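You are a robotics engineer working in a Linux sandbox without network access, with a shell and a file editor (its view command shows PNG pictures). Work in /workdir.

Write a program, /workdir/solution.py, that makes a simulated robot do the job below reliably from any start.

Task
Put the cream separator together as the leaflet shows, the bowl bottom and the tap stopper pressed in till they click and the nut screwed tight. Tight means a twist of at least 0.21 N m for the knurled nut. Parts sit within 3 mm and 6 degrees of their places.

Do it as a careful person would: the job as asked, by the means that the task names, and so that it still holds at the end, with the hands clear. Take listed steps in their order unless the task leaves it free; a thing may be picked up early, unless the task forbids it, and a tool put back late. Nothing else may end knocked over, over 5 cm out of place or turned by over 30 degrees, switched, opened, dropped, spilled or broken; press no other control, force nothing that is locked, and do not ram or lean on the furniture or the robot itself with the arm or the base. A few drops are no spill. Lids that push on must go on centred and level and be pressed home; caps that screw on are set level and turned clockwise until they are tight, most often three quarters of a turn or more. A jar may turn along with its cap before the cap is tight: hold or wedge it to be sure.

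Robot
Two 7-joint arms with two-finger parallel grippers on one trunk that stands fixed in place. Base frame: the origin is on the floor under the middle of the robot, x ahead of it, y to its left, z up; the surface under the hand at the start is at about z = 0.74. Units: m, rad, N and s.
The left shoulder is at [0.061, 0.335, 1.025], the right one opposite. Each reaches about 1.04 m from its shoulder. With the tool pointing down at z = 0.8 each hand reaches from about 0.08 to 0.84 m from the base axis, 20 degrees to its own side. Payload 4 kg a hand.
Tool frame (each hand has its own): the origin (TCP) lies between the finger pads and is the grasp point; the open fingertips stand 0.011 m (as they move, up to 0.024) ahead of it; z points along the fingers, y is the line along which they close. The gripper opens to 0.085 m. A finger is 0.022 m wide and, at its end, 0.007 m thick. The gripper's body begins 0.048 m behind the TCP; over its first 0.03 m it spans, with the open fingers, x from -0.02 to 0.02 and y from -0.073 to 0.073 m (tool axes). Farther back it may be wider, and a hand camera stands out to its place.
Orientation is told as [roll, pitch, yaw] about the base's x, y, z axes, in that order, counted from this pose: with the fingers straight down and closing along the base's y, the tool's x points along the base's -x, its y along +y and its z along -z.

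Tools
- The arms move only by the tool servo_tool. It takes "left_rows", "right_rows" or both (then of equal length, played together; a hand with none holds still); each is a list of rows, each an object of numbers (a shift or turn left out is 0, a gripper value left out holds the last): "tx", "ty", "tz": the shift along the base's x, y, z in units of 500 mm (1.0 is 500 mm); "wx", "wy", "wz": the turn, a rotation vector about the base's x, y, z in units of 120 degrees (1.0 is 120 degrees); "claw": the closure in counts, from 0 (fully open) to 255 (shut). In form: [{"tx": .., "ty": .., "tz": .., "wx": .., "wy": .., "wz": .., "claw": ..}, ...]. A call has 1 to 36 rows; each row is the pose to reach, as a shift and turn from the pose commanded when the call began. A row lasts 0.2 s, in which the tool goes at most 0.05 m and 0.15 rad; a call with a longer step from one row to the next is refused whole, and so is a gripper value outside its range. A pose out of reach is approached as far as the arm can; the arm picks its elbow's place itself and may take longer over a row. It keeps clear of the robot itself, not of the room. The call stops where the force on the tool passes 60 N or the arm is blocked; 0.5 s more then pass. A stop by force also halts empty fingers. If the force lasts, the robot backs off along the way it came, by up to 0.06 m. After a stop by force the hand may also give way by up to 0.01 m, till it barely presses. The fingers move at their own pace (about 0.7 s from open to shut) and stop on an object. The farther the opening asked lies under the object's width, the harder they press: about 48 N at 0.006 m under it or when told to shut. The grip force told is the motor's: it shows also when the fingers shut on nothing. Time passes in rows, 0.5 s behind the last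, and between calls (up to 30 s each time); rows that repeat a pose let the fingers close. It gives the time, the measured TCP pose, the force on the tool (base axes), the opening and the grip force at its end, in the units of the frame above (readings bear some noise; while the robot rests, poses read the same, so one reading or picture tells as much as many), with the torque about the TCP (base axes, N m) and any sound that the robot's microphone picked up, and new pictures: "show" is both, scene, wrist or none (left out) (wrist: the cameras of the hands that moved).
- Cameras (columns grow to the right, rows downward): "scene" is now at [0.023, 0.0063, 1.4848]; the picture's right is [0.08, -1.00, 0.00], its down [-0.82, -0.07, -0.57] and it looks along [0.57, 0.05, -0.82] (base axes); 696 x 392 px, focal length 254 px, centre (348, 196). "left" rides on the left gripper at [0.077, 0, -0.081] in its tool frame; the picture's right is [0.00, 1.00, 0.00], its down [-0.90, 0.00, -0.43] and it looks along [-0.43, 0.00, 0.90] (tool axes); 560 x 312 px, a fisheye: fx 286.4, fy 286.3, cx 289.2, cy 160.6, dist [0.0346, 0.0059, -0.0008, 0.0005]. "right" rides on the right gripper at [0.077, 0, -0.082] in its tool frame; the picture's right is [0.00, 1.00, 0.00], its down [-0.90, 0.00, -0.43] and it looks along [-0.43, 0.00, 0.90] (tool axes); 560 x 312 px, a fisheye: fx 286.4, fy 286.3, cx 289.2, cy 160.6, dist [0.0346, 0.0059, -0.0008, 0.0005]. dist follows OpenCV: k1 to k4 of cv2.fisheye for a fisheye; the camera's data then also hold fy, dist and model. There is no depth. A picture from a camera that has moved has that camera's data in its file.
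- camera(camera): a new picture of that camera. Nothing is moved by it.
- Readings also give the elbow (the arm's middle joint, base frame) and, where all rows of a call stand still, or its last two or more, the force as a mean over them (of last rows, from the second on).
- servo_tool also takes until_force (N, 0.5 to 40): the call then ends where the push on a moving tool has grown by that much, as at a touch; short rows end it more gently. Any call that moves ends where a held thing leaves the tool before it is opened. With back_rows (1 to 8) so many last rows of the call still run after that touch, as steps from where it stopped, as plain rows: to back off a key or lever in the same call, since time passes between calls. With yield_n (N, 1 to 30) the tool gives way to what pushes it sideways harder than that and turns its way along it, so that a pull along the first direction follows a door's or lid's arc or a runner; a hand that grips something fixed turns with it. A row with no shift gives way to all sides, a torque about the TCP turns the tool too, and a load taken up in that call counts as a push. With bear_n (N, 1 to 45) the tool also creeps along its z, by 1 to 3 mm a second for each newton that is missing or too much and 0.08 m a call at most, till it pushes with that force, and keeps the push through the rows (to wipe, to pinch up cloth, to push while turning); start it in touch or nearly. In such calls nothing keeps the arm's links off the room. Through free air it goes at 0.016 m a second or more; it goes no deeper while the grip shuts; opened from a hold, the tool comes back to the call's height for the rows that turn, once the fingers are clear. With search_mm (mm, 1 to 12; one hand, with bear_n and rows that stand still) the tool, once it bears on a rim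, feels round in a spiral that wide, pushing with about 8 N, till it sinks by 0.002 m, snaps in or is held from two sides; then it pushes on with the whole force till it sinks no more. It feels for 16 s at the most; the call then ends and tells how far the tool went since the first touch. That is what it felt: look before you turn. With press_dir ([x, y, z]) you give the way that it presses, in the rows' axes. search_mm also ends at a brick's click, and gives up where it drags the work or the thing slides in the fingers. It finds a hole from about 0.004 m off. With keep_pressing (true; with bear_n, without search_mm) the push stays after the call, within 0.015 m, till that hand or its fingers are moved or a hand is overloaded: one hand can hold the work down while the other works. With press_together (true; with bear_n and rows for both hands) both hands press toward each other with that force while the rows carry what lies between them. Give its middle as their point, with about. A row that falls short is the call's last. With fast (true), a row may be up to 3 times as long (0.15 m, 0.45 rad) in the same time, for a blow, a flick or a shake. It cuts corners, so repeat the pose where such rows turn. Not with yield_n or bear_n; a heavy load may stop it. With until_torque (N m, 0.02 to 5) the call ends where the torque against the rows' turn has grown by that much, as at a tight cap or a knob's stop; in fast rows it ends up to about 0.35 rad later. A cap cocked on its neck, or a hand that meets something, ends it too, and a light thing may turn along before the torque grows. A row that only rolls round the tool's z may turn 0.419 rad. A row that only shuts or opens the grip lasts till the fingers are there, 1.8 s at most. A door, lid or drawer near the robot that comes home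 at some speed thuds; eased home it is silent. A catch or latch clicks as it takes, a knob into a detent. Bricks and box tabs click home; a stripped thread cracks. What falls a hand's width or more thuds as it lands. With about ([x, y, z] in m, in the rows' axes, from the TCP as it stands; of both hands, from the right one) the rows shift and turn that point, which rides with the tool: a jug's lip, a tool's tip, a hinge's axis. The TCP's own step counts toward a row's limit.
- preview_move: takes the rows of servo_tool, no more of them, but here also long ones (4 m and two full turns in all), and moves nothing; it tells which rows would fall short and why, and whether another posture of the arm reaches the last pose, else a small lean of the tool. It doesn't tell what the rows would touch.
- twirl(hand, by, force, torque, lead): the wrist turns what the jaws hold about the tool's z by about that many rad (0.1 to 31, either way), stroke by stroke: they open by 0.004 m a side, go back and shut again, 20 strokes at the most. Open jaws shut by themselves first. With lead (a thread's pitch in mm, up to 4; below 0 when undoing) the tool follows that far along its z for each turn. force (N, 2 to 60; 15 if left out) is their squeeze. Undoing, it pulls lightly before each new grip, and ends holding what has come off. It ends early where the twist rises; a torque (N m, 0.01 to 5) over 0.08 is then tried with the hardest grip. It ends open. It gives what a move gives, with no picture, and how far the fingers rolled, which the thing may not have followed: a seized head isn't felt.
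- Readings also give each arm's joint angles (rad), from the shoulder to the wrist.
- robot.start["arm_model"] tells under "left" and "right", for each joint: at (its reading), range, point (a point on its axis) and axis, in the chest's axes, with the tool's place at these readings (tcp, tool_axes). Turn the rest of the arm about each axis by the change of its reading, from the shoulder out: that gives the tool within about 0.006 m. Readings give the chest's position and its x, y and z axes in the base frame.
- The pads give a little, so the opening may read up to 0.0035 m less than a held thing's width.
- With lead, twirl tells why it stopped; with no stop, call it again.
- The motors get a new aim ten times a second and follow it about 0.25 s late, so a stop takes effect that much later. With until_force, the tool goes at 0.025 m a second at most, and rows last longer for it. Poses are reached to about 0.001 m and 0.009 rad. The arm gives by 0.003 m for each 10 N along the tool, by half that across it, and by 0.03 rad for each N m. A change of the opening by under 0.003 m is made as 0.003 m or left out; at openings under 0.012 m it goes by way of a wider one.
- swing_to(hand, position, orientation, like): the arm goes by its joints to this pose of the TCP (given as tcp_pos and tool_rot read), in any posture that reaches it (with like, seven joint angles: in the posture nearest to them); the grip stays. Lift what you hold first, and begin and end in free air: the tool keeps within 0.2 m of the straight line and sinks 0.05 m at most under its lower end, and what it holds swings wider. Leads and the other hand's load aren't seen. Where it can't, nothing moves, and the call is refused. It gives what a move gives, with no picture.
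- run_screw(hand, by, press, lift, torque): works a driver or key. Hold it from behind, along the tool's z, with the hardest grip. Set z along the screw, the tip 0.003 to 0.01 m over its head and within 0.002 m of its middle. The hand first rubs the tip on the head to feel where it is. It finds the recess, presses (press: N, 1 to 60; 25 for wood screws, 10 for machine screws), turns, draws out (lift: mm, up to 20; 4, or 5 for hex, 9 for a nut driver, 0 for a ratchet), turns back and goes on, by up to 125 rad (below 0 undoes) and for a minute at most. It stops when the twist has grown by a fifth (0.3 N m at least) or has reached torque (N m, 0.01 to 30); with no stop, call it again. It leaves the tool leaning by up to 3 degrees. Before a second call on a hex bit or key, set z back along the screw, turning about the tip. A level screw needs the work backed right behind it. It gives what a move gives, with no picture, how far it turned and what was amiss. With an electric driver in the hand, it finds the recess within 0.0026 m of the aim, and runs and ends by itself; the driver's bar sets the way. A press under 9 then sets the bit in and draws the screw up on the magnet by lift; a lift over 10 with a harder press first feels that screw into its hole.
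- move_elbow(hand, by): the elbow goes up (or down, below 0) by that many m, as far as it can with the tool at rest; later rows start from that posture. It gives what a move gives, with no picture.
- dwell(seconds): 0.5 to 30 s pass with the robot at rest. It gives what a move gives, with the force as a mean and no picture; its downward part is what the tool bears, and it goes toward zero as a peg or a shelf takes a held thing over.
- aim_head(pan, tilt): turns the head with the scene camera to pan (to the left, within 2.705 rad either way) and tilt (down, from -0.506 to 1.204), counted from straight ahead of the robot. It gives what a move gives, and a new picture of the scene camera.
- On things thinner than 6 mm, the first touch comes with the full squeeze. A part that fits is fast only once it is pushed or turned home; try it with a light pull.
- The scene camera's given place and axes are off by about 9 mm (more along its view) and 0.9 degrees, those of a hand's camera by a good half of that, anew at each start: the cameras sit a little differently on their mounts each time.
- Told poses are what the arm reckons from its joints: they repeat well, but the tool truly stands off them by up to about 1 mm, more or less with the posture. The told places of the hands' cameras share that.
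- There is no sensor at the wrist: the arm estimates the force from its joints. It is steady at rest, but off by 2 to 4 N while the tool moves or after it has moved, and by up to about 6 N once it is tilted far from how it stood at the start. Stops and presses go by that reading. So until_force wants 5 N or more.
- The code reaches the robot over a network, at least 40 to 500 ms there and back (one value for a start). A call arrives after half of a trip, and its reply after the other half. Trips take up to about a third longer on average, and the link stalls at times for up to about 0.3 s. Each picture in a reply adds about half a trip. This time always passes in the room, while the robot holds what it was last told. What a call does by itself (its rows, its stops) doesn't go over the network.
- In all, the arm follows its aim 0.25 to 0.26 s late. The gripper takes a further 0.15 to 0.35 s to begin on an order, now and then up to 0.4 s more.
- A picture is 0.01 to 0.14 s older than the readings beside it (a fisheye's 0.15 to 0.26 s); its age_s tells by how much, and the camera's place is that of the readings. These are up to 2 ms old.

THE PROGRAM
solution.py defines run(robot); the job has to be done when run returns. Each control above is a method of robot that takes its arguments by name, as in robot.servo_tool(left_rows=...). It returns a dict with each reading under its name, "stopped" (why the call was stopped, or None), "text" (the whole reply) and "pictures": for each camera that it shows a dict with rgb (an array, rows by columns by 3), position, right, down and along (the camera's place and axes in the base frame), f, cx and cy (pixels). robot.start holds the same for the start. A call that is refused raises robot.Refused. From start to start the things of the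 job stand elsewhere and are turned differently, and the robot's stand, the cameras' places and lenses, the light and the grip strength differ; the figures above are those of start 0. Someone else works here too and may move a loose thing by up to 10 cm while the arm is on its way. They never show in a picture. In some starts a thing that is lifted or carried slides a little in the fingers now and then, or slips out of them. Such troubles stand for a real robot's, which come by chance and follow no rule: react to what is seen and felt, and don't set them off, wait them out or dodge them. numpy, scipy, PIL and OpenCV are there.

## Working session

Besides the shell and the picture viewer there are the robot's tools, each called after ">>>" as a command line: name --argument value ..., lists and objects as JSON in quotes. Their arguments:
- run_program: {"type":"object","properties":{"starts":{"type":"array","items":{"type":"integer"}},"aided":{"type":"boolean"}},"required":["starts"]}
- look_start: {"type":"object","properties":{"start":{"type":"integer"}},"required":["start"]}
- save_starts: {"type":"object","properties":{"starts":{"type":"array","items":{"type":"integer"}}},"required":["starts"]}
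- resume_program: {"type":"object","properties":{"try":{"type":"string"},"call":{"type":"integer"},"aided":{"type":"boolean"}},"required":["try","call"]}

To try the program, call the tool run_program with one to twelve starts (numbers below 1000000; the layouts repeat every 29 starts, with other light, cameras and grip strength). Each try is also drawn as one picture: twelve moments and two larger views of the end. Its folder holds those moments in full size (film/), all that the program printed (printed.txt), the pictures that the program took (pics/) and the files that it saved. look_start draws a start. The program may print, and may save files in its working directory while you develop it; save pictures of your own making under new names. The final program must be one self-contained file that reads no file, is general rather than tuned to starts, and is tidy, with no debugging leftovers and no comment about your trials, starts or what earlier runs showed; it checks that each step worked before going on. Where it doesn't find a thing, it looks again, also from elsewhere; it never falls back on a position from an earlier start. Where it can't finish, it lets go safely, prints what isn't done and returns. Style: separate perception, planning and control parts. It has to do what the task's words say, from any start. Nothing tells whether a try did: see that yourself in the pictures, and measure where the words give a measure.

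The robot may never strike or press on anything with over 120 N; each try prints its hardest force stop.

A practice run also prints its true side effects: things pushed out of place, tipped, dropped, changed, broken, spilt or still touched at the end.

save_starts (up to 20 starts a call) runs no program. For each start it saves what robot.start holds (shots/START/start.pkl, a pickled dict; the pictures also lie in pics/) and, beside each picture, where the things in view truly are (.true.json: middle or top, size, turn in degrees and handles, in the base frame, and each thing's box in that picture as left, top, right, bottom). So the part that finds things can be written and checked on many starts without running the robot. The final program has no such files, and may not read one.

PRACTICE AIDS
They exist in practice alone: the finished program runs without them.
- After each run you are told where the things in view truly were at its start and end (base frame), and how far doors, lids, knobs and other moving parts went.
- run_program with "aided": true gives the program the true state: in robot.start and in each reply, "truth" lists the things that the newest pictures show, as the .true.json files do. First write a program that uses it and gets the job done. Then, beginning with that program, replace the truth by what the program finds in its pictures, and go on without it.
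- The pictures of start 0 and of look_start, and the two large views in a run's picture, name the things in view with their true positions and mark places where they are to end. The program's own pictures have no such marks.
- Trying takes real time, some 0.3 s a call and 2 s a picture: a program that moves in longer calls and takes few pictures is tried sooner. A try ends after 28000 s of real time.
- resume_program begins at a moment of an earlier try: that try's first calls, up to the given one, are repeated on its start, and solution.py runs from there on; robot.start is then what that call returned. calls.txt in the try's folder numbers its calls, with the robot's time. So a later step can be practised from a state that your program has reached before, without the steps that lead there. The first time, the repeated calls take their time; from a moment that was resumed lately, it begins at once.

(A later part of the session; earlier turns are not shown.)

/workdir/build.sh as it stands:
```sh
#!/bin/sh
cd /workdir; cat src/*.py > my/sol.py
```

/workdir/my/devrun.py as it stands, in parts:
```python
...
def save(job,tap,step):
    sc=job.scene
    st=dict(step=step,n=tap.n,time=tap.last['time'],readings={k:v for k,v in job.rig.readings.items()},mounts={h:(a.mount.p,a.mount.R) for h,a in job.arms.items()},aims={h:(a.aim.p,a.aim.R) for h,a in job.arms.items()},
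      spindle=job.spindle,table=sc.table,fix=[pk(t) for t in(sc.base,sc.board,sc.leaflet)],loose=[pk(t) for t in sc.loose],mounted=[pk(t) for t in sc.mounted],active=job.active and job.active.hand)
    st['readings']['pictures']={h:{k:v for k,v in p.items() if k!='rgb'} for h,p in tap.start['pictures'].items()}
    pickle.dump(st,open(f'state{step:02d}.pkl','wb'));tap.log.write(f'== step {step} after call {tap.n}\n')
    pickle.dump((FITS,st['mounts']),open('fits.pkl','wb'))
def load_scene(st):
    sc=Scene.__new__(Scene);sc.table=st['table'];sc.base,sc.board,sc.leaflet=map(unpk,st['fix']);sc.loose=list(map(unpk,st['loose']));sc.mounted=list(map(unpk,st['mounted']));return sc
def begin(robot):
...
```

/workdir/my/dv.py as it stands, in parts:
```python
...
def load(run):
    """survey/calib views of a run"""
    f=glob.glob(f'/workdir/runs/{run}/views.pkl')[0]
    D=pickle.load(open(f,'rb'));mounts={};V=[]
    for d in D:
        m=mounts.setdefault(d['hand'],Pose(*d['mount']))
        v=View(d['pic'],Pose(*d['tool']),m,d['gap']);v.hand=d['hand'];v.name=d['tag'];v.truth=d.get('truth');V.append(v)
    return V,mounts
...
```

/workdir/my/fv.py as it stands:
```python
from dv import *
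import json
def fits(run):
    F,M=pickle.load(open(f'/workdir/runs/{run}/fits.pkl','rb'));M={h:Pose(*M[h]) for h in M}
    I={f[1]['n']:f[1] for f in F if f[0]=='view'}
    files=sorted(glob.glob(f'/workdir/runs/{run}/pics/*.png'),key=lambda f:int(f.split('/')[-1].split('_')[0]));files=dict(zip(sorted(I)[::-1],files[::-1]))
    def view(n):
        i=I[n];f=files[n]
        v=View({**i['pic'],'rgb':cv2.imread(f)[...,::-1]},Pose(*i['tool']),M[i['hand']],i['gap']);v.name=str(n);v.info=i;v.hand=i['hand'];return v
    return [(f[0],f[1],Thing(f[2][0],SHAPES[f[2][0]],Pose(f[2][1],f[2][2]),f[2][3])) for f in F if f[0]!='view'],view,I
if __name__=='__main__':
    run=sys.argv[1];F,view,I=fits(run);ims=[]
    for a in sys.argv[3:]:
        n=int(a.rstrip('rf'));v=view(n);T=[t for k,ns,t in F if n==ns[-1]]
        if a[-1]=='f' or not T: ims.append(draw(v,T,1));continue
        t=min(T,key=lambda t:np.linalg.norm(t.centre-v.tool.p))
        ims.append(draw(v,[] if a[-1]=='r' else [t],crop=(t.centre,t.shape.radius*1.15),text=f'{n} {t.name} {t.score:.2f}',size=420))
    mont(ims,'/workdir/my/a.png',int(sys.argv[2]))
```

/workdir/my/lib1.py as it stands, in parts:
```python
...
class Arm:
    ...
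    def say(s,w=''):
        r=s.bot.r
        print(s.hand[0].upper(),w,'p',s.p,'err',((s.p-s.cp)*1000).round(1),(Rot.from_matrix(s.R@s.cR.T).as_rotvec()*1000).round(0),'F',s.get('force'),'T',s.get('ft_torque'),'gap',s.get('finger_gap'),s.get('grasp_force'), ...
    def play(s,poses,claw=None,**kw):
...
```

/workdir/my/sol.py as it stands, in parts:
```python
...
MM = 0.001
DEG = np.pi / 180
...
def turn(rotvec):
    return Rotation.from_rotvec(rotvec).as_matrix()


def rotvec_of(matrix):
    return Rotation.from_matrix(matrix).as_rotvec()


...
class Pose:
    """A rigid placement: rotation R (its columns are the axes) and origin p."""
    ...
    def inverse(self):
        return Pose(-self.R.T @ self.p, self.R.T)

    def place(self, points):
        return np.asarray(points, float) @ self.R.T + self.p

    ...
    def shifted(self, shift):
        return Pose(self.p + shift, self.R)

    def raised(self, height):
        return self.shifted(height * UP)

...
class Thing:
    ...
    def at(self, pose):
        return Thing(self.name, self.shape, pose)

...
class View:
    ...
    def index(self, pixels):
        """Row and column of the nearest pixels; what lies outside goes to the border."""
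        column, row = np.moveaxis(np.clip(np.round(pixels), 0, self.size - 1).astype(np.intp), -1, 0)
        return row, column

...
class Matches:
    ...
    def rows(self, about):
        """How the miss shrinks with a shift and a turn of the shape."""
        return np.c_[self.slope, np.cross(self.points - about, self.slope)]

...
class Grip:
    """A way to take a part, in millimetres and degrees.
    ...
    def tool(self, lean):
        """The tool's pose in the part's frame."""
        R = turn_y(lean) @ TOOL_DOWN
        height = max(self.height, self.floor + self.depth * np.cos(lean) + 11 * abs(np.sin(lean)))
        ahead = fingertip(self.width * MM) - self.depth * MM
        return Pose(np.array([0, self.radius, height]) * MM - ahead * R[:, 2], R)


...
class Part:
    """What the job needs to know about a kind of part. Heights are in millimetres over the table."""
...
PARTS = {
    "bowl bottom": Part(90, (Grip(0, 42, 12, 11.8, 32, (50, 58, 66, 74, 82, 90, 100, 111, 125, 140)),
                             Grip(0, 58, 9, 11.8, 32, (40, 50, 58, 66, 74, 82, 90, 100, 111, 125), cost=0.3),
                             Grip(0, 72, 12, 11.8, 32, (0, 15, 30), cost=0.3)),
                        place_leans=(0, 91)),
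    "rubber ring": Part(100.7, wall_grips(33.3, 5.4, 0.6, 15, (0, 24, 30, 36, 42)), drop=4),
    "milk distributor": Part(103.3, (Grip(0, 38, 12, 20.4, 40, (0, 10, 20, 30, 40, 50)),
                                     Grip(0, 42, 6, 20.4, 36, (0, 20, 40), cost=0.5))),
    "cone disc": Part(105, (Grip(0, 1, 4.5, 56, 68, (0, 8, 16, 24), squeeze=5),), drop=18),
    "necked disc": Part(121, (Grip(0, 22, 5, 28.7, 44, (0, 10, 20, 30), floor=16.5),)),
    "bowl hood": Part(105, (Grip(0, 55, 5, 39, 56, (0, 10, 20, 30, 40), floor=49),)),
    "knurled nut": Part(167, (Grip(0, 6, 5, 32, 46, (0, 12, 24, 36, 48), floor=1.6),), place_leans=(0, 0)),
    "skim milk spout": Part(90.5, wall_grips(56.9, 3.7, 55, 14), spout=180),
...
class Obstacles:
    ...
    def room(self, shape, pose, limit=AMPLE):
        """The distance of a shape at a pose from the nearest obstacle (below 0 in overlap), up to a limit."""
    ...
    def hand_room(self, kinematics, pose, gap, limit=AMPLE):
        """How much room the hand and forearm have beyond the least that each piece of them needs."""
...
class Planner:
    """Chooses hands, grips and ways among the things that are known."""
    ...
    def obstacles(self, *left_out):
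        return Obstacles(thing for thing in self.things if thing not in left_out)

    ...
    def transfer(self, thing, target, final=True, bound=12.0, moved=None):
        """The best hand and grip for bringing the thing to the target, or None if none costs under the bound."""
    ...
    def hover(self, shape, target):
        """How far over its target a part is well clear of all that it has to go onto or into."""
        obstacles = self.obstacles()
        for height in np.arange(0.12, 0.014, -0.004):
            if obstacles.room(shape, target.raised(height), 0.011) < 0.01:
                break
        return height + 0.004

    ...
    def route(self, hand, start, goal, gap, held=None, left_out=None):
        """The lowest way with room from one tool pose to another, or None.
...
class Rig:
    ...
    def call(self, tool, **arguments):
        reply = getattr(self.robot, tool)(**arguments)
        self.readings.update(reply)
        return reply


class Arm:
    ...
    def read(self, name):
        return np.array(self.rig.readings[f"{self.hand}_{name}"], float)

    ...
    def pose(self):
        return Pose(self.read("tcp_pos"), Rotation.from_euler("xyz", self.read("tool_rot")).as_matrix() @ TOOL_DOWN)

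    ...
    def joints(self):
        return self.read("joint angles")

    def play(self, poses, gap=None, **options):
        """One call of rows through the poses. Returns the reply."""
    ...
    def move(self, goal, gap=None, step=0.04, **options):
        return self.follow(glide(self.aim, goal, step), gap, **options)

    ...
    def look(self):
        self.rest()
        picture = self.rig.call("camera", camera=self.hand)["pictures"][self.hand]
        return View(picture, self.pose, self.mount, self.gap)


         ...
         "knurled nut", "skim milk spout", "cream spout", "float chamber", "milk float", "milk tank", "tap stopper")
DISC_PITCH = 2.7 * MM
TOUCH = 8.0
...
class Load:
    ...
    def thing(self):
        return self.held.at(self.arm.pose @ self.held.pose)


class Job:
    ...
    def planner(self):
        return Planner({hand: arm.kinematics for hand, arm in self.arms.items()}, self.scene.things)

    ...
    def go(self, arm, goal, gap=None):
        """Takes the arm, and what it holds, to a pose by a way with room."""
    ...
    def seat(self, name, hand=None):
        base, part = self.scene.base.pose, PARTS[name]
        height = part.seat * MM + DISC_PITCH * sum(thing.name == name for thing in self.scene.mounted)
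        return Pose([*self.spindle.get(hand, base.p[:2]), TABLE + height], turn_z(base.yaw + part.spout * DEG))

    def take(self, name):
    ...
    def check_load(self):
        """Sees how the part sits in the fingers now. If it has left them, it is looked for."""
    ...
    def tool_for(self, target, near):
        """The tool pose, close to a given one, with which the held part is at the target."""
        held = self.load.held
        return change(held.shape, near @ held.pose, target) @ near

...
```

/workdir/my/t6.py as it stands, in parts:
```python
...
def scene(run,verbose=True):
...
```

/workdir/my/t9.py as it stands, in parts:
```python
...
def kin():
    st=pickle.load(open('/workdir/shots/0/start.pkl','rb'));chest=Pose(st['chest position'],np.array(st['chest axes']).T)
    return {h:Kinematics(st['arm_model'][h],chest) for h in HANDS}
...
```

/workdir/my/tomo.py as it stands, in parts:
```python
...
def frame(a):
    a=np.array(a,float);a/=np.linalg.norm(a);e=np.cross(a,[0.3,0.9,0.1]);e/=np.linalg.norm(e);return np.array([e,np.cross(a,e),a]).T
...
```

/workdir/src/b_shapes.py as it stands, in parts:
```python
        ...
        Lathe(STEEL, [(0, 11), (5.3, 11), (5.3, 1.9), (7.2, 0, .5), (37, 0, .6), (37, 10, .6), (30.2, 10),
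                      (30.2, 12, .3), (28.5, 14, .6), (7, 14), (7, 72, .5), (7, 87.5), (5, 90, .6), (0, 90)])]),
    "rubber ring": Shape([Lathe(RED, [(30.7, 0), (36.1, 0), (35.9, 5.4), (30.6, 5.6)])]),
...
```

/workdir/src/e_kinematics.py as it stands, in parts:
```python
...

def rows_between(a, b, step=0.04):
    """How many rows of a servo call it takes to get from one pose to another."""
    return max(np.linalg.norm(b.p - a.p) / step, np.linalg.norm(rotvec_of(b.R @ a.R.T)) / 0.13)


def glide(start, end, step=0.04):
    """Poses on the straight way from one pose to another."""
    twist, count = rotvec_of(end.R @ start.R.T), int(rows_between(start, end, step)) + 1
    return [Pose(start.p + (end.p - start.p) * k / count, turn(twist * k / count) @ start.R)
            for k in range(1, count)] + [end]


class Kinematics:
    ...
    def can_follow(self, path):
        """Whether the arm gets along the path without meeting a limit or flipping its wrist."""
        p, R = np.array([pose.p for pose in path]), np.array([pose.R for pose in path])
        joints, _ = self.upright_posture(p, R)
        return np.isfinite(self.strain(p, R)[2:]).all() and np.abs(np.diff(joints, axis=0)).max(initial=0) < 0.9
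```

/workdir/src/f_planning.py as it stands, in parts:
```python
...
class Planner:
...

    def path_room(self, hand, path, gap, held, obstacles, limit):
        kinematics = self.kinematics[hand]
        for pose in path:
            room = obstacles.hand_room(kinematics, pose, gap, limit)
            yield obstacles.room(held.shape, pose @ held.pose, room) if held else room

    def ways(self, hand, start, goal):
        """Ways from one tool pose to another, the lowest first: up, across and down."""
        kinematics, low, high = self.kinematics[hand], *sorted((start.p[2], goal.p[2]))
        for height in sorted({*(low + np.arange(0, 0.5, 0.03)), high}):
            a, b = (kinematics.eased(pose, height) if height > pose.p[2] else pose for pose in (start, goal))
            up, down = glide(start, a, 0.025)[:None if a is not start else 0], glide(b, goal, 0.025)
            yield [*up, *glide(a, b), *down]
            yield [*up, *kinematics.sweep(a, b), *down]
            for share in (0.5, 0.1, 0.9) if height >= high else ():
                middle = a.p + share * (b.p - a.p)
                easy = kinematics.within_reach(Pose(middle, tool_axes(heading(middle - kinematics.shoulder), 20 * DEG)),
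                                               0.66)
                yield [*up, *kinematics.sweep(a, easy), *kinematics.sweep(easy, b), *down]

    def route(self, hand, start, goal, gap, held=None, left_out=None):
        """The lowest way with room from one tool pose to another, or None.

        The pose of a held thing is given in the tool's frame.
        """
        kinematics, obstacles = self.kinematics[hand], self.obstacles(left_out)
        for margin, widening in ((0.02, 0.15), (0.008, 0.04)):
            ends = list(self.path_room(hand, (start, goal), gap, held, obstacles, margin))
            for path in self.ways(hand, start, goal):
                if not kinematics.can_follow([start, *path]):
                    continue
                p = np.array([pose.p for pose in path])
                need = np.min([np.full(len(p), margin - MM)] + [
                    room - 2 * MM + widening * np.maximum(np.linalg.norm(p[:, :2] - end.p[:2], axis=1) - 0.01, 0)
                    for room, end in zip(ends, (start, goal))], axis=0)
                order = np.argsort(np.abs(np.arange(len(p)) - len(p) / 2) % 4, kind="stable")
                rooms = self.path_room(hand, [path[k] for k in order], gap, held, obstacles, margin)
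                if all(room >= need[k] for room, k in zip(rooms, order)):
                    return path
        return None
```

View /workdir/my/a.png

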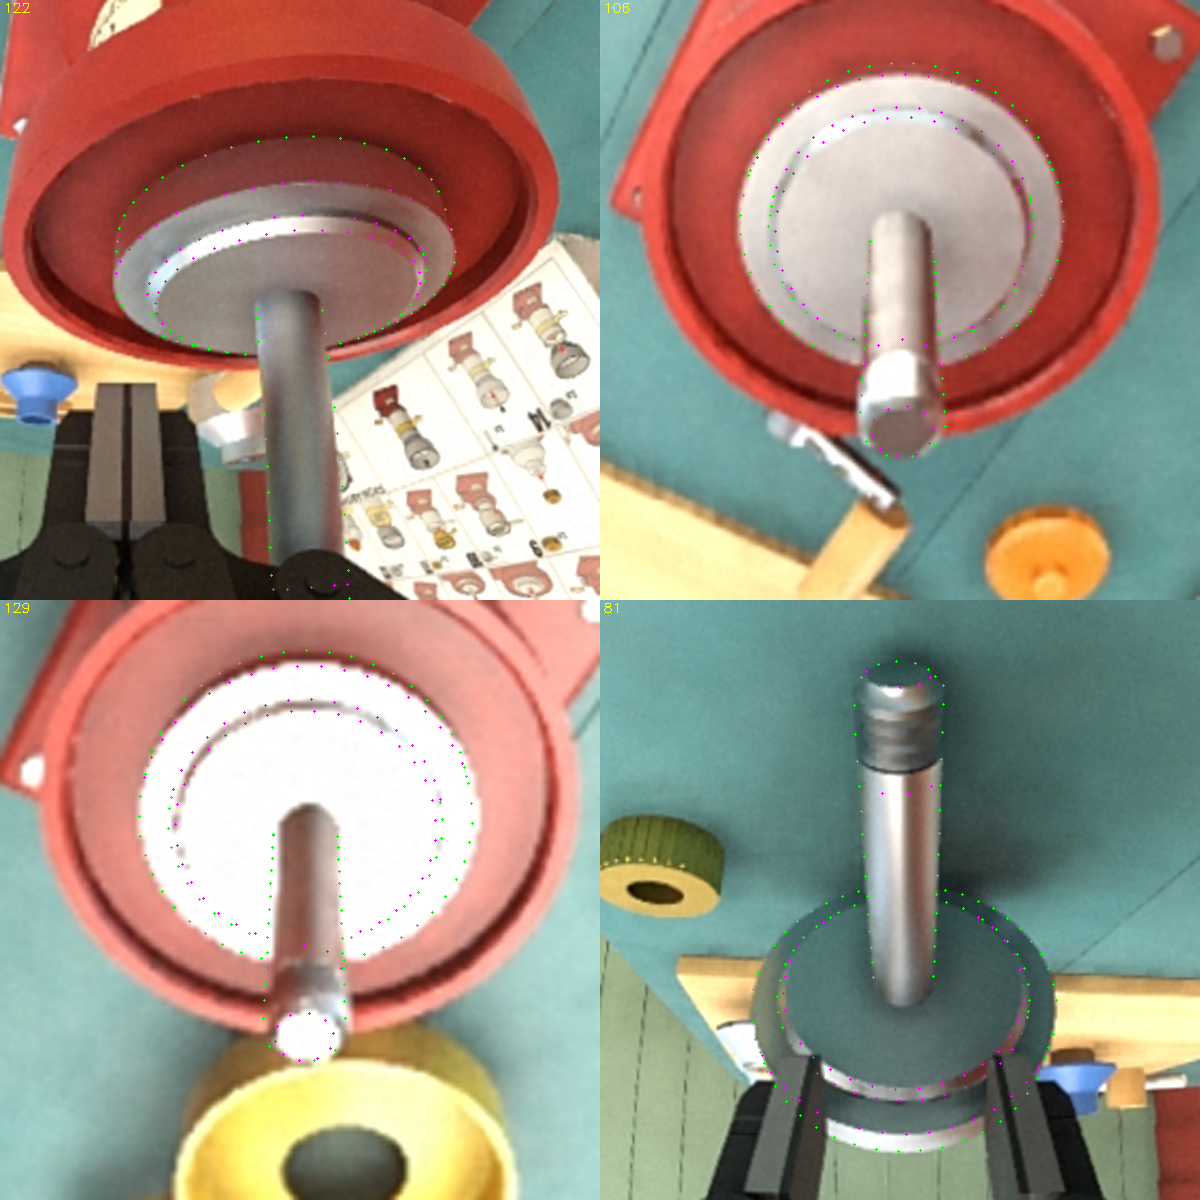

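```bash
cd /workdir; sed -i 's/(7, 14), (7, 72, .5), (7, 87.5), (5, 90, .6), (0, 90)/(6.3, 14), (6.3, 75, .5), (6.6, 75.2), (6.6, 87.5), (4.8, 90, .6), (0, 90)/' src/b_shapes.py
sed -i 's/"bowl bottom": Part(90, (Grip(0, 42, 12, 11.8, 32/"bowl bottom": Part(92, (Grip(0, 42, 12, 14, 32/; s/Grip(0, 58, 9, 11.8, 32/Grip(0, 58, 9, 14, 32/; s/Grip(0, 72, 12, 11.8, 32/Grip(0, 72, 12, 14, 32/; s/"rubber ring": Part(100.7/"rubber ring": Part(102/; s/"milk distributor": Part(103.3/"milk distributor": Part(106/; s/"cone disc": Part(105/"cone disc": Part(107.5/;s/"necked disc": Part(121/"necked disc": Part(123.5/; s/"bowl hood": Part(105/"bowl hood": Part(107/; s/"knurled nut": Part(167/"knurled nut": Part(168.5/' src/f_planning.py; ./build.sh
echo 011_start0 > my/resume.txt
cat > solution.py <<'EOF'
import sys;sys.path.insert(0,'/workdir/my')
import devrun
from sol import *
def run(robot):
    job,tap,k=devrun.begin(robot)
    job.scene.mounted[0].pose.p[2]=0.832
    job.take('rubber ring');L=job.load;arm=L.arm
    target=job.seat('rubber ring',arm.hand);hover=job.planner.hover(L.held.shape,target);tool=job.tool_for(target,L.plan.place.tool)
    path=job.planner.route(arm.hand,arm.aim,tool.raised(hover),arm.gap,L.held)
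    for i in range(0,len(path),3):
        r=arm.play(path[i:i+3]);print(i,(arm.pose@L.held.pose).p*1000,round(arm.gap*1000,1),r['stopped'])
        if i>=len(path)-13 and not r['stopped']: job.check_load()
    devrun.save(job,tap,99)
EOF
```

```text
(no output)
```

>>> resume_program --try "011_start0" --call 106 --aided true

```text
start 0: the program crashed; ended at 250 s after 40 calls; force stops 0; side effects: none; picture: runs/012_start0/film.png
truly, at the start (base frame, m): rubber ring middle [0.552, -0.4, 0.762], turned -91.0 degrees; milk distributor middle [0.695, 0.097, 0.765], turned -69.0 degrees; cone disc middle [0.38, -0.216, 0.77], turned -91.0 degrees; cone disc middle [0.378, -0.306, 0.77], turned -91.0 degrees; cone disc middle [0.376, -0.396, 0.77], turned -91.0 degrees; cone disc middle [0.468, -0.218, 0.77], turned -91.0 degrees; cone disc middle [0.466, -0.308, 0.77], turned -91.0 degrees; cone disc middle [0.464, -0.398, 0.77], turned -91.0 degrees; necked disc middle [0.554, -0.31, 0.776], turned -91.0 degrees; bowl hood middle [0.706, -0.307, 0.777], turned 7.0 degrees; skim milk spout middle [0.847, 0.098, 0.774], turned 170.0 degrees; cream spout middle [0.486, 0.167, 0.758], turned 177.0 degrees; float chamber middle [0.43, 0.329, 0.76], turned 94.0 degrees; milk tank middle [0.66, 0.465, 0.786], turned 3.0 degrees; milk float middle [0.72, -0.131, 0.752], turned -86.0 degrees; bowl bottom middle [0.412, -0.06, 0.762], turned -150.0 degrees
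truly, at the end (base frame, m): 
0 [ 551.9 -401.6  869.4] 5.3 None
3 [ 554.7 -405.8  874. ] 5.3 None
6 [ 560.7 -415.1  861.2] 5.3 None
9 [ 572.7 -420.8  865.8] 5.3 None
12 [ 588.1 -414.9  881.8] 5.3 None
15 [ 603.9 -383.5  894.8] 5.3 None
18 [ 615.4 -325.4  889.2] 5.3 None
21 [ 621.  -266.6  883. ] 5.3 None
24 [ 620.5 -206.5  881.2] 5.3 None
27 [ 615.2 -145.8  880.4] 5.3 None
30 [601.2 -80.  886.4] 5.3 None
33 [580.8 -36.1 888.8] 5.9 None
Traceback (most recent call last):
  File "solution.py", line 12, in run
    if i>=len(path)-13 and not r['stopped']: job.check_load()
                                             ~~~~~~~~~~~~~~^^
  File "/workdir/my/sol.py", line 1740, in check_load
    raise Setback(f"the {found.name} is not in the fingers")
sol.Setback: the rubber ring is not in the fingers
```

```bash
cd /workdir/my; cat > dbg.py <<'EOF'
from fv import *
import devrun
from t9 import kin
def state(run,k):
    st=pickle.load(open(f'/workdir/runs/{run}/state{k:02d}.pkl','rb'));sc=devrun.load_scene(st);return st,sc,Planner(kin(),sc.things)
EOF
python - <<'EOF'
from dbg import *
st,sc,P=state('011_start0',1);sc.mounted[0].pose.p[2]=0.832
ring=[t for t in sc.loose if t.name=='rubber ring'][0];seat=Pose([0.575,0,0.842])
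pl=P.transfer(ring,seat);sc.loose.remove(ring);P=Planner(kin(),sc.things)
held=ring.at(pl.pick.tool.inverse()@pl.pick.part);hv=P.hover(ring.shape,seat);print(hv,pl.place.drop)
goal=pl.place.tool.raised(hv);path=P.route('right',pl.pick.tool.raised(0.045),goal,0.005,held);O=P.obstacles()
for p in path[-6:]: print((p@held.pose).p,O.hand_room(P.kinematics['right'],p,0.005,0.02),O.room(held.shape,p@held.pose,0.02))
EOF
```

```text
0.019999999999999903 0.003927420543846719
[ 0.6 -0.   0.9] 0.020000000000000004 0.007416761433598409
[ 0.6 -0.   0.9] 0.020000000000000004 0.0032357158341938547
[ 0.6 -0.   0.9] 0.014398487836762612 0.02
[ 0.6 -0.   0.9] 0.00786754428421163 0.02
[ 0.6 -0.   0.9] 0.0077496906345847286 0.02
[ 0.6 -0.   0.9] 0.0014310998525232863 0.01609125199122285
```

```bash
cd /workdir; python - <<'EOF'
p='src/f_planning.py';s=open(p).read()
i=s.index('    def path_room(');j=s.index('    def ways(')
s=s[:i]+s[j:]
i=s.index('    def route(')
s=s[:i]+'''    def route(self, hand, start, goal, gap, held=None):
        """The lowest way with room from one tool pose to another, or None.

        The pose of a held thing is given in the tool's frame. Near the two ends, as little room will
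        do as there is at the end itself.
        """
        kinematics, obstacles, limit = self.kinematics[hand], self.obstacles(), 0.03

        def rooms(pose):
            return np.array([obstacles.hand_room(kinematics, pose, gap, limit),
                             obstacles.room(held.shape, pose @ held.pose, limit) if held else limit])

        def need(pose):
            return np.minimum(margin, np.min([room - 2 * MM + widening * max(np.hypot(*(pose.p - end.p)[:2]) - 0.01, 0)
                                              for end, room in ends], axis=0))

        def is_clear(path):
            found = np.zeros((len(path), 2))
            for k in np.argsort(np.abs(np.arange(len(path)) - len(path) // 2) % 4, kind="stable"):
                found[k] = rooms(path[k])
                if (found[k] < need(path[k])).any():
                    return False
            between = (pose for k, (a, b) in enumerate(zip(path, path[1:])) if found[k:k + 2].min() < limit - MM
                       for pose in glide(a, b, 8 * MM, 0.05)[:-1])
            return all((rooms(pose) >= 0.7 * need(pose) - MM).all() for pose in between)

        ends = [(end, rooms(end)) for end in (start, goal)]
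        for margin, widening in ((0.02, 0.15), (0.008, 0.04)):
            for path in self.ways(hand, start, goal):
                if kinematics.can_follow([start, *path]) and is_clear([start, *path]):
                    return path
        return None
'''
s=s.replace('''            up, down = glide(start, a, 0.025)[:None if a is not start else 0], glide(b, goal, 0.025)
''','''            up = [*glide(start, a, 0.025), a] if a is not start else []
            down = [b, *glide(b, goal, 0.02)] if b is not goal else []
''')
open(p,'w').write(s)
p='src/e_kinematics.py';s=open(p).read()
s=s.replace('def rows_between(a, b, step=0.04):','def rows_between(a, b, step=0.04, twist=0.13):').replace('a.R.T)) / 0.13)','a.R.T)) / twist)')
s=s.replace('''def glide(start, end, step=0.04):
    """Poses on the straight way from one pose to another."""
    twist, count = rotvec_of(end.R @ start.R.T), int(rows_between(start, end, step)) + 1
    return [Pose(start.p + (end.p - start.p) * k / count, turn(twist * k / count) @ start.R)''','''def glide(start, end, step=0.04, twist=0.13):
    """Poses on the straight way from one pose to another."""
    rotvec, count = rotvec_of(end.R @ start.R.T), int(rows_between(start, end, step, twist)) + 1
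    return [Pose(start.p + (end.p - start.p) * k / count, turn(rotvec * k / count) @ start.R)''')
open(p,'w').write(s)
EOF
./build.sh
cat > solution.py <<'EOF'
import sys;sys.path.insert(0,'/workdir/my')
import devrun
def run(robot): devrun.run(robot,12)
EOF
python - <<'EOF'
import pickle
f='/workdir/runs/011_start0/state01.pkl';st=pickle.load(open(f,'rb'));st['mounted'][0][1][2]=0.832;pickle.dump(st,open(f,'wb'))
EOF
```

```text
(no output)
```

>>> resume_program --try "011_start0" --call 106 --aided true

```text
start 0: the program ran to its end; ended at 661 s after 307 calls; force stops 0; side effects: none; picture: runs/013_start0/film.png
truly, at the start (base frame, m): rubber ring middle [0.552, -0.4, 0.762], turned -91.0 degrees; milk distributor middle [0.695, 0.097, 0.765], turned -69.0 degrees; cone disc middle [0.38, -0.216, 0.77], turned -91.0 degrees; cone disc middle [0.378, -0.306, 0.77], turned -91.0 degrees; cone disc middle [0.376, -0.396, 0.77], turned -91.0 degrees; cone disc middle [0.468, -0.218, 0.77], turned -91.0 degrees; cone disc middle [0.466, -0.308, 0.77], turned -91.0 degrees; cone disc middle [0.464, -0.398, 0.77], turned -91.0 degrees; necked disc middle [0.554, -0.31, 0.776], turned -91.0 degrees; bowl hood middle [0.706, -0.307, 0.777], turned 7.0 degrees; skim milk spout middle [0.847, 0.098, 0.774], turned 170.0 degrees; cream spout middle [0.486, 0.167, 0.758], turned 177.0 degrees; float chamber middle [0.43, 0.329, 0.76], turned 94.0 degrees; milk tank middle [0.66, 0.465, 0.786], turned 3.0 degrees; milk float middle [0.72, -0.131, 0.752], turned -86.0 degrees; bowl bottom middle [0.412, -0.06, 0.762], turned -150.0 degrees
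truly, at the end (base frame, m): rubber ring middle [0.575, -0.001, 0.845], turned 142.0 degrees; milk distributor middle [0.574, 0.0, 0.871], turned -93.0 degrees; cone disc middle [0.575, 0.001, 0.863], turned -74.0 degrees; cone disc middle [0.574, 0.0, 0.871], turned -66.0 degrees; cone disc middle [0.574, 0.0, 0.879], turned -50.0 degrees; cone disc middle [0.574, 0.001, 0.859], turned -79.0 degrees; cone disc middle [0.575, 0.0, 0.867], turned -60.0 degrees; cone disc middle [0.574, 0.0, 0.875], turned -46.0 degrees; necked disc middle [0.574, 0.0, 0.889], turned -65.0 degrees; bowl hood middle [0.575, 0.0, 0.878], turned 38.0 degrees; skim milk spout middle [0.847, 0.098, 0.774], turned 170.0 degrees; cream spout middle [0.486, 0.167, 0.758], turned 177.0 degrees; float chamber middle [0.43, 0.329, 0.76], turned 94.0 degrees; milk tank middle [0.66, 0.465, 0.786], turned 3.0 degrees; milk float middle [0.72, -0.131, 0.752], turned -86.0 degrees; bowl bottom middle [0.575, 0.0, 0.877], turned 164.0 degrees
  rubber ring: rests 3.8 mm over its place
  rubber ring: seen at [-0.6 -0.7  1.1] tilt 2.1 score 0.73
  milk distributor: the milk distributor was not where it had been
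  milk distributor: rests 4.2 mm over its place
  milk distributor: seen at [-0.1 -0.3  0.7] tilt 0.6 score 0.51
  cone disc: rests 17.6 mm over its place
  cone disc: seen at [-0.5  0.2  2.9] tilt 0.3 score 0.80
  cone disc: rests 15.2 mm over its place
  cone disc: seen at [-0.2  0.4  1.4] tilt 0.3 score 0.49
  cone disc: rests 12.3 mm over its place
  cone disc: seen at [ 0.4 -0.   1.5] tilt 1.3 score 0.41
  cone disc: rests 9.6 mm over its place
  cone disc: seen at [-0.3 -0.2  2.4] tilt 1.9 score 0.53
  cone disc: rests 10.6 mm over its place
  cone disc: seen at [0.5 0.4 1. ] tilt 3.1 score 0.38
  cone disc: rests 10.1 mm over its place
  cone disc: seen at [-0.3  0.2  1. ] tilt 2.2 score 0.40
  necked disc: rests 11.3 mm over its place
  necked disc: seen at [0.1 0.8 2.6] tilt 2.8 score 0.38
  bowl hood: rests 0.5 mm over its place
  bowl hood: seen at [-0.1 -0.2 -0.1] tilt 0.3 score 0.76
  knurled nut: rests 12.2 mm over its place
  knurled nut: seen at [ 0.4  0.8 -0.7] tilt 1.0 score 0.09
```

```bash
cd /workdir; sed -n '/== step 11/,$p' runs/013_start0/log.txt | cut -c1-420; grep -E "held|plan|STOP|out of reach" runs/013_start0/log.txt | cut -c1-150 | head -60
```

```text
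== step 11 after call 382
383 t588 w622 servo_tool right {'right_rows': 17} p[363.5 -84.1 893.8] F[-0.1 -1.   0.2] g84.7  
384 t589 w623 servo_tool right {'right_rows': 2} p[363.5 -83.8 893.7] F[-0.1 -1.4 -0.2] g84.7  
   rest knurled nut True s0.66 p[354.6 -89.5 740. ] d[ 0.   0.1 -0.1] t0.0
   plan knurled nut right finalTrue c1.6 lean0 tilt0/0 drop0 h6
386 t590 w626 servo_tool right {'right_rows': 3} p[353.5 -88.9 809.6] F[-0.6 -1.7  1.1] g46.0  
387 t591 w626 servo_tool right {'right_rows': 2} p[354.  -89.1 810.1] F[-0.1 -1.5  0.9] g46.0  
   rest knurled nut True s0.78 p[354.6 -89.4 740.1] d[-0.   0.1  0. ] t0.0
389 t594 w629 servo_tool right {'right_rows': 4, 'until_force': 10.0} p[354.1 -89.  764.9] F[-0.6 -1.   0. ] g46.0  
390 t596 w632 servo_tool right {'right_rows': 1} p[354.  -89.1 765. ] F[-0.5 -1.   0. ] g31.9  
391 t597 w634 servo_tool right {'right_rows': 3} p[353.8 -88.8 810.3] F[-1.5 -1.3 -1.2] g31.9  
392 t598 w635 servo_tool right {'right_rows': 2} p[354.  -88.8 809.9] F[-1.4 -1.2 -1.2] g31.9  
   held knurled nut s0.79 d[ 0.6 -0.4 -1.3] r[ 0.8  0.8 -0. ]
394 t601 w641 servo_tool right {'right_rows': 12} p[573.3  -0.  955.7] F[-1.7 -1.3 -0.5] g31.9  
395 t602 w643 servo_tool right {'right_rows': 2} p[573.1  -0.2 956.1] F[-1.5 -1.3 -1.5] g31.9  
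   held knurled nut s0.82 d[ 0.  -0.1 -0. ] r[-0.3 -0.2 -0. ]
397 t603 w645 servo_tool right {'right_rows': 1} p[573.1  -0.  956. ] F[-0.5 -2.1 -1.1] g31.9  
398 t605 w653 servo_tool right {'right_rows': 3, 'until_force': 8.0} p[573.8  -0.1 943.2] F[ 0.4 -1.5 -2. ] g31.9 STOP stopped in row 3 (right hand): the force on the tool changed by as much as was asked; the  
399 t606 w661 servo_tool right {'right_rows': 2} p[573.3   0.3 944.4] F[ 0.5 -0.8 -0.9] g31.9  
##   knurled nut: rests 12.2 mm over its place
400 t643 w812 twirl right {'by': 25, 'force': 20, 'torque': 0.4, 'lead': 1.5} p[574.    3.4 947.9] F[ 0.7 -1.   0.5] g0.0 STOP the grip shut on nothing fingers rolled: 5.76 strokes: 3 stopped: the grip shut on nothing
401 t644 w814 servo_tool right {'right_rows': 1} p[574.    3.4 947.9] F[ 0.7 -1.   0.5] g46.0  
402 t645 w815 servo_tool right {'right_rows': 3} p[573.6   3.3 992.9] F[-1.3 -1.  -0.5] g46.0  
403 t646 w815 servo_tool right {'right_rows': 2} p[573.7   3.1 992.6] F[-1.3 -1.  -0.2] g46.0  
405 t650 w820 servo_tool right {'right_rows': 17} p[ 576.4   -3.5 1023.3] F[-1.  -2.2  0.3] g85.1  
406 t652 w821 servo_tool right {'right_rows': 2} p[ 576.6   -3.5 1022.8] F[-0.9 -2.1  0.1] g85.1  
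##   knurled nut: seen at [ 0.4  0.8 -0.7] tilt 1.0 score 0.09
== step 12 after call 407
408 t656 w825 servo_tool right {'right_rows': 14} p[ 470.8 -499.5 1139.2] F[-1.5 -1.2  0.3] g85.1  
409 t658 w827 swing_to right {} p[ 470.  -500.1 1140.1] F[-1.2 -2.7 -0.2] g85.1  
410 t659 w828 servo_tool left {'left_rows': 1} p[ 470.   499.7 1139.9] F[ 0.8  1.1 -0.5] g84.7  
411 t660 w828 servo_tool left {'left_rows': 1} p[ 470.   499.7 1139.9] F[ 0.8  1.2 -0.6] g84.7  
412 t660 w829 swing_to left {} p[ 470.   499.7 1139.9] F[ 0.8  1.1 -0.6] g84.7  
413 t661 w830 servo_tool right {'right_rows': 1} p[ 470.  -500.  1140.1] F[-1.3 -2.7 -0.1] g85.1  
   plan rubber ring right finalTrue c1.1 lean36 tilt36/36 drop4 h0
   held rubber ring s0.56 d[2.9 0.2 1. ] r[-0.1 -1.1 -1.9]
   held rubber ring s0.48 d[ 1.1  0.  -1.9] r[-0.7  0.2 -0.3]
   held rubber ring s0.68 d[ 1.6 -0.2 -2.8] r[-0.6  1.1 -0.2]
   held rubber ring s0.67 d[-0.   0.  -0.2] r[ 0.1  0.  -0.2]
   plan milk distributor left finalTrue c0.6 lean0 tilt0/0 drop0 h38
   plan milk distributor left finalTrue c0.6 lean10 tilt10/10 drop0 h38
   held milk distributor s0.67 d[ 1.1  0.  -1.3] r[ 0.1 -1.2  0. ]
   held milk distributor s0.63 d[ 1.6  0.1 -1.5] r[-0.  -1.   0.1]
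   held milk distributor s0.64 d[ 0.2  0.  -0.2] r[-0.1 -0.1  0. ]
177 t305 w153 servo_tool left {'left_rows': 10, 'until_force': 8.0} p[572.6   2.8 897. ] F[ 2.5 -2.2  1.1] g20.9 STOP stopped in row 10 (left hand): t
   plan cone disc right finalTrue c0.9 lean0 tilt0/0 drop18 h1
   held cone disc s0.68 d[ 1.  -0.1 -0.8] r[-0.3  0.4  0. ]
   held cone disc s0.69 d[ 0.2  0.1 -0.3] r[0.  0.1 0. ]
   plan cone disc right finalTrue c0.9 lean8 tilt8/8 drop15 h1
   held cone disc s0.75 d[ 1.2 -0.5 -1.3] r[0.3 0.4 0.3]
   held cone disc s0.71 d[-0.1 -0.   0.1] r[ 0.1 -0.8 -0. ]
   plan cone disc right finalTrue c0.7 lean0 tilt0/0 drop12 h1
   held cone disc s0.70 d[ 0.6 -0.  -1. ] r[0.3 0.  0. ]
   held cone disc s0.67 d[ 0.3  0.  -0.4] r[-0.   0.5  0. ]
   plan cone disc right finalTrue c0.6 lean8 tilt8/8 drop10 h1
   held cone disc s0.74 d[ 1.1 -0.2 -1. ] r[-0.   0.   0.1]
   held cone disc s0.71 d[-0.  -0.   0.1] r[ 0.2 -0.2 -0. ]
   plan cone disc right finalTrue c0.4 lean0 tilt0/0 drop7 h1
   held cone disc s0.70 d[ 0.8 -0.1 -1. ] r[ 0.3  0.3 -0. ]
   held cone disc s0.66 d[ 0.1 -0.1 -0.1] r[-0.   0.2 -0. ]
   plan cone disc right finalTrue c0.3 lean8 tilt8/8 drop4 h1
   held cone disc s0.72 d[ 0.8 -0.1 -1.1] r[0.4 0.2 0. ]
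   held cone disc s0.72 d[-0.2  0.   0.2] r[ 0.2 -0.4 -0. ]
323 t504 w453 servo_tool right {'right_rows': 6, 'until_force': 8.0} p[575.2   0.2 886.5] F[-0.3 -1.2  5.6] g55.2 STOP stopped in row 6 (right hand): 
   plan necked disc right finalTrue c0.5 lean0 tilt0/0 drop0 h22
   held necked disc s0.72 d[ 0.8 -0.  -0.6] r[ 0.  -1.2 -0. ]
   held necked disc s0.67 d[ 0. -0. -0.] r[-0.   0.4 -0. ]
347 t537 w514 servo_tool right {'right_rows': 6, 'until_force': 8.0} p[574.2  -0.7 914.6] F[-1.5 -1.3  2.1] g28.8 STOP stopped in row 6 (right hand): 
   plan bowl hood right finalTrue c0.1 lean10 tilt1/10 drop0 h55
   held bowl hood s0.68 d[-0.   0.  -0.3] r[ 0.1 -0.1  0. ]
   held bowl hood s0.65 d[0.1 0.  0. ] r[ 0.  -0.1  0. ]
374 t574 w584 servo_tool right {'right_rows': 4, 'until_force': 8.0} p[571.3  -2.3 921.1] F[-1.7 -0.9  3.2] g38.5 STOP stopped in row 4 (right hand): 
   plan knurled nut right finalTrue c1.6 lean0 tilt0/0 drop0 h6
   held knurled nut s0.79 d[ 0.6 -0.4 -1.3] r[ 0.8  0.8 -0. ]
   held knurled nut s0.82 d[ 0.  -0.1 -0. ] r[-0.3 -0.2 -0. ]
398 t605 w653 servo_tool right {'right_rows': 3, 'until_force': 8.0} p[573.8  -0.1 943.2] F[ 0.4 -1.5 -2. ] g31.9 STOP stopped in row 3 (right hand): 
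400 t643 w812 twirl right {'by': 25, 'force': 20, 'torque': 0.4, 'lead': 1.5} p[574.    3.4 947.9] F[ 0.7 -1.   0.5] g0.0 STOP the grip shut on nothin
```

```bash
cd /workdir; python my/fv.py 013_start0 2 396f 404f 407f 382f; cat > my/bias.py <<'EOF'
from fv import *
def table(run,show=True):
    F,view,I=fits(run);rows=[]
    for k,ns,t in F:
        i=I[ns[-1]];tool=Pose(*i['tool'])
        T=[x for x in i['truth'] or [] if x['name']==t.name]
        if not T or 'spout' in t.name: continue
        c=t.pose.place([0,0,T[0]['size'][2]/2]);x=min(T,key=lambda x:np.linalg.norm(c-x['centre']))
        e=(c-x['centre'])*1000
        if np.linalg.norm(e)<8: rows.append((k,t.name,i['hand'],e,tool.R.T@e,ns[-1]))
    return rows
if __name__=='__main__':
    R=[r for run in sys.argv[1:] for r in table(run)];np.set_printoptions(precision=2)
    for key in sorted({r[:3] for r in R}):
        E=np.array([r[4] for r in R if r[:3]==key]);print(*key,len(E),'tool',E.mean(0),E.std(0))
EOF
python my/bias.py 013_start0
```

```text
held bowl hood right 2 tool [-0.38 -0.01 -0.72] [0.04 0.4  0.31]
held cone disc right 12 tool [ 0.74 -0.09 -0.89] [0.31 0.26 0.26]
held milk distributor left 3 tool [ 0.94  0.26 -2.61] [0.6  0.33 0.93]
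held necked disc right 2 tool [ 0.22  0.13 -0.66] [0.54 0.12 0.38]
held rubber ring right 3 tool [-1.02  0.01  1.61] [1.48 0.17 1.58]
rest bowl hood right 2 tool [-0.16 -0.06 -0.24] [0.13 0.21 0.15]
rest cone disc right 28 tool [0.12 0.01 0.35] [0.37 0.39 0.44]
rest milk distributor left 1 tool [-0.85 -0.54 -0.23] [0. 0. 0.]
rest milk distributor right 2 tool [ 0.04 -0.39  0.1 ] [0.42 0.01 0.16]
rest necked disc right 6 tool [-0.13  0.04  0.5 ] [0.25 0.2  0.04]
rest rubber ring right 2 tool [-0.46  0.06 -0.31] [0.23 0.25 0.13]
```

View /workdir/my/a.png

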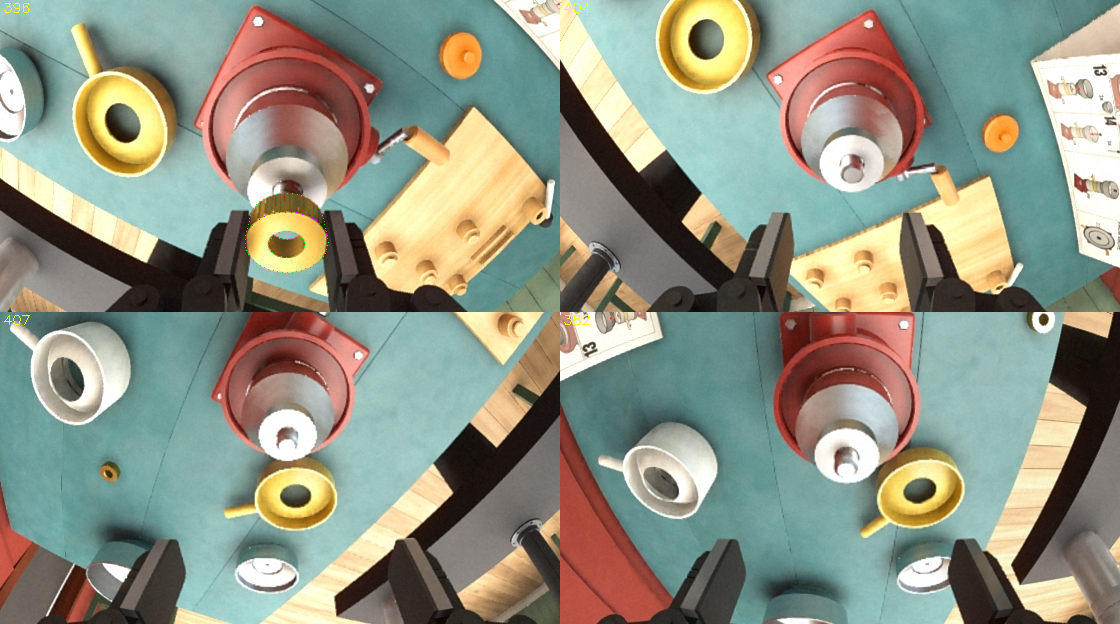

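```bash
cd /workdir; head -3 runs/013_start0/calls.txt; tail -2 runs/013_start0/calls.txt
python - <<'EOF'
p='src/f_planning.py';s=open(p).read()
s=s.replace('Part(107.5','Part(111').replace('Part(123.5','Part(135').replace('Grip(0, 38, 12, 20.4','Grip(0, 38, 12, 21').replace('Grip(0, 42, 6, 20.4','Grip(0, 42, 6, 21')
open(p,'w').write(s)
p='src/h_job.py';s=open(p).read()
s=s.replace('DISC_PITCH = 2.7','DISC_PITCH = 4')
open(p,'w').write(s)
EOF
./build.sh; echo 013_start0 > my/resume.txt
cat > solution.py <<'EOF'
import sys;sys.path.insert(0,'/workdir/my')
import devrun
from sol import *
def run(robot):
    job,tap,k=devrun.begin(robot)
    job.take('knurled nut');L=job.load;arm=L.arm
    L.held.pose=L.held.pose.shifted(np.array([-0.6,0.3,1.2])*MM)
    target=job.seat('knurled nut',arm.hand);tool=job.tool_for(target,L.plan.place.tool)
    job.go(arm,tool.raised(0.025))
    def rep(t): print(t,arm.pose.p*1000,'h %.1f'%((L.thing.pose.p[2]-target.p[2])*1000),arm.read('force'),'T %.3f'%arm.read('ft_torque')[2],'j7 %.2f'%arm.joints[6],'g%.1f'%(arm.gap*1000))
    rep('hover')
    def roll(a,n,**k):
        rows=[dict(wz=-a*(i+1)/n/(120*DEG)) for i in range(n)]
        r=job.rig.call('servo_tool',right_rows=rows,**k);arm.aim=arm.pose;rep('roll %s'%r['stopped'])
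    roll(-2.0,6)
    arm.move(Pose(tool.p,arm.aim.R),step=0.005,until_force=6);rep('touch')
    arm.play([arm.aim]*3,bear_n=8);rep('bear')
    for i in range(4): roll(1.1,5,bear_n=8,until_torque=0.25)
    arm.look()
    arm.move(arm.aim.raised(0.004),until_force=6);rep('pull')
    arm.look()
    devrun.save(job,tap,99)
EOF
```

```text
1 1.2 s servo_tool
2 7.7 s swing_to
3 8.5 s servo_tool
412 660.5 s swing_to
413 661.3 s servo_tool
```

>>> resume_program --try "013_start0" --call 382

```text
start 0: the program ran to its end; ended at 620 s after 24 calls; force stops 0; side effects: cs nut is still touched; picture: runs/014_start0/film.png
truly, at the start (base frame, m): rubber ring middle [0.552, -0.4, 0.762], turned -91.0 degrees; milk distributor middle [0.695, 0.097, 0.765], turned -69.0 degrees; cone disc middle [0.38, -0.216, 0.77], turned -91.0 degrees; cone disc middle [0.378, -0.306, 0.77], turned -91.0 degrees; cone disc middle [0.376, -0.396, 0.77], turned -91.0 degrees; cone disc middle [0.468, -0.218, 0.77], turned -91.0 degrees; cone disc middle [0.466, -0.308, 0.77], turned -91.0 degrees; cone disc middle [0.464, -0.398, 0.77], turned -91.0 degrees; necked disc middle [0.554, -0.31, 0.776], turned -91.0 degrees; bowl hood middle [0.706, -0.307, 0.777], turned 7.0 degrees; skim milk spout middle [0.847, 0.098, 0.774], turned 170.0 degrees; cream spout middle [0.486, 0.167, 0.758], turned 177.0 degrees; float chamber middle [0.43, 0.329, 0.76], turned 94.0 degrees; milk tank middle [0.66, 0.465, 0.786], turned 3.0 degrees; milk float middle [0.72, -0.131, 0.752], turned -86.0 degrees; bowl bottom middle [0.412, -0.06, 0.762], turned -150.0 degrees
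truly, at the end (base frame, m): rubber ring middle [0.575, -0.001, 0.845], turned 142.0 degrees; milk distributor middle [0.574, 0.0, 0.871], turned -93.0 degrees; cone disc middle [0.575, 0.001, 0.863], turned -74.0 degrees; cone disc middle [0.574, 0.0, 0.871], turned -66.0 degrees; cone disc middle [0.574, 0.0, 0.879], turned -50.0 degrees; cone disc middle [0.574, 0.001, 0.859], turned -79.0 degrees; cone disc middle [0.575, 0.0, 0.867], turned -60.0 degrees; cone disc middle [0.574, 0.0, 0.875], turned -46.0 degrees; necked disc middle [0.574, 0.0, 0.889], turned -65.0 degrees; bowl hood middle [0.575, 0.0, 0.878], turned 38.0 degrees; skim milk spout middle [0.847, 0.098, 0.774], turned 170.0 degrees; cream spout middle [0.486, 0.167, 0.758], turned 177.0 degrees; float chamber middle [0.43, 0.329, 0.76], turned 94.0 degrees; milk tank middle [0.66, 0.465, 0.786], turned 3.0 degrees; milk float middle [0.72, -0.131, 0.752], turned -86.0 degrees; bowl bottom middle [0.575, 0.0, 0.877], turned 164.0 degrees
hover [573.4   0.7 958. ] h 24.7 [-0.4  0.4 -1.7] T 0.070 j7 -0.35 g31.9
roll None [573.9   1.  958.4] h 25.1 [-0.6 -2.2 -0.6] T 0.100 j7 1.48 g31.9
touch [573.9  -0.2 942.3] h 9.0 [-0.8 -0.1 -2.2] T 0.090 j7 1.46 g31.7
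bear [574.2   0.1 942.3] h 9.0 [-2.  -2.   7.6] T 0.100 j7 1.47 g31.7
roll None [574.6   0.6 941.9] h 8.6 [-0.3 -1.5  7.6] T 0.050 j7 0.46 g31.9
roll None [575.2   0.3 941.6] h 8.3 [ 0.4 -3.3  6.2] T 0.040 j7 -0.52 g31.7
roll None [575.4  -0.5 941.1] h 7.8 [ 1.2 -2.8  8.1] T 0.030 j7 -1.51 g31.7
roll None [574.8  -1.  941. ] h 7.7 [-2.2 -6.2  6. ] T 0.070 j7 -2.50 g31.7
pull [574.8  -1.  941.1] h 7.8 [-1.2 -5.3  0.7] T 0.060 j7 -2.50 g31.7
```

```bash
cd /workdir; tail -1 runs/014_start0/calls.txt; echo 014_start0 > my/resume.txt
cat > solution.py <<'EOF'
import sys;sys.path.insert(0,'/workdir/my')
import devrun
from sol import *
def run(robot):
    job,tap,k=devrun.begin(robot);arm=job.arms['right']
    def rep(t): print(t,arm.pose.p*1000,arm.read('force'),'T %.3f'%arm.read('ft_torque')[2],'j7 %.2f'%arm.joints[6],'g%.1f'%(arm.gap*1000))
    for i in range(4):
        r=job.rig.call('twirl',hand='right',by=12,force=20,torque=0.35,lead=2.0);arm.aim=arm.pose;rep('twirl')
        print([l for l in r['text'].split('\n') if not l.startswith(('left','right_','chest','head','time'))],[k for k in r if not k.startswith(('left','right'))])
        arm.look()
        if r['stopped']:break
    devrun.save(job,tap,99)
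EOF
```

```text
406 620.1 s camera
```

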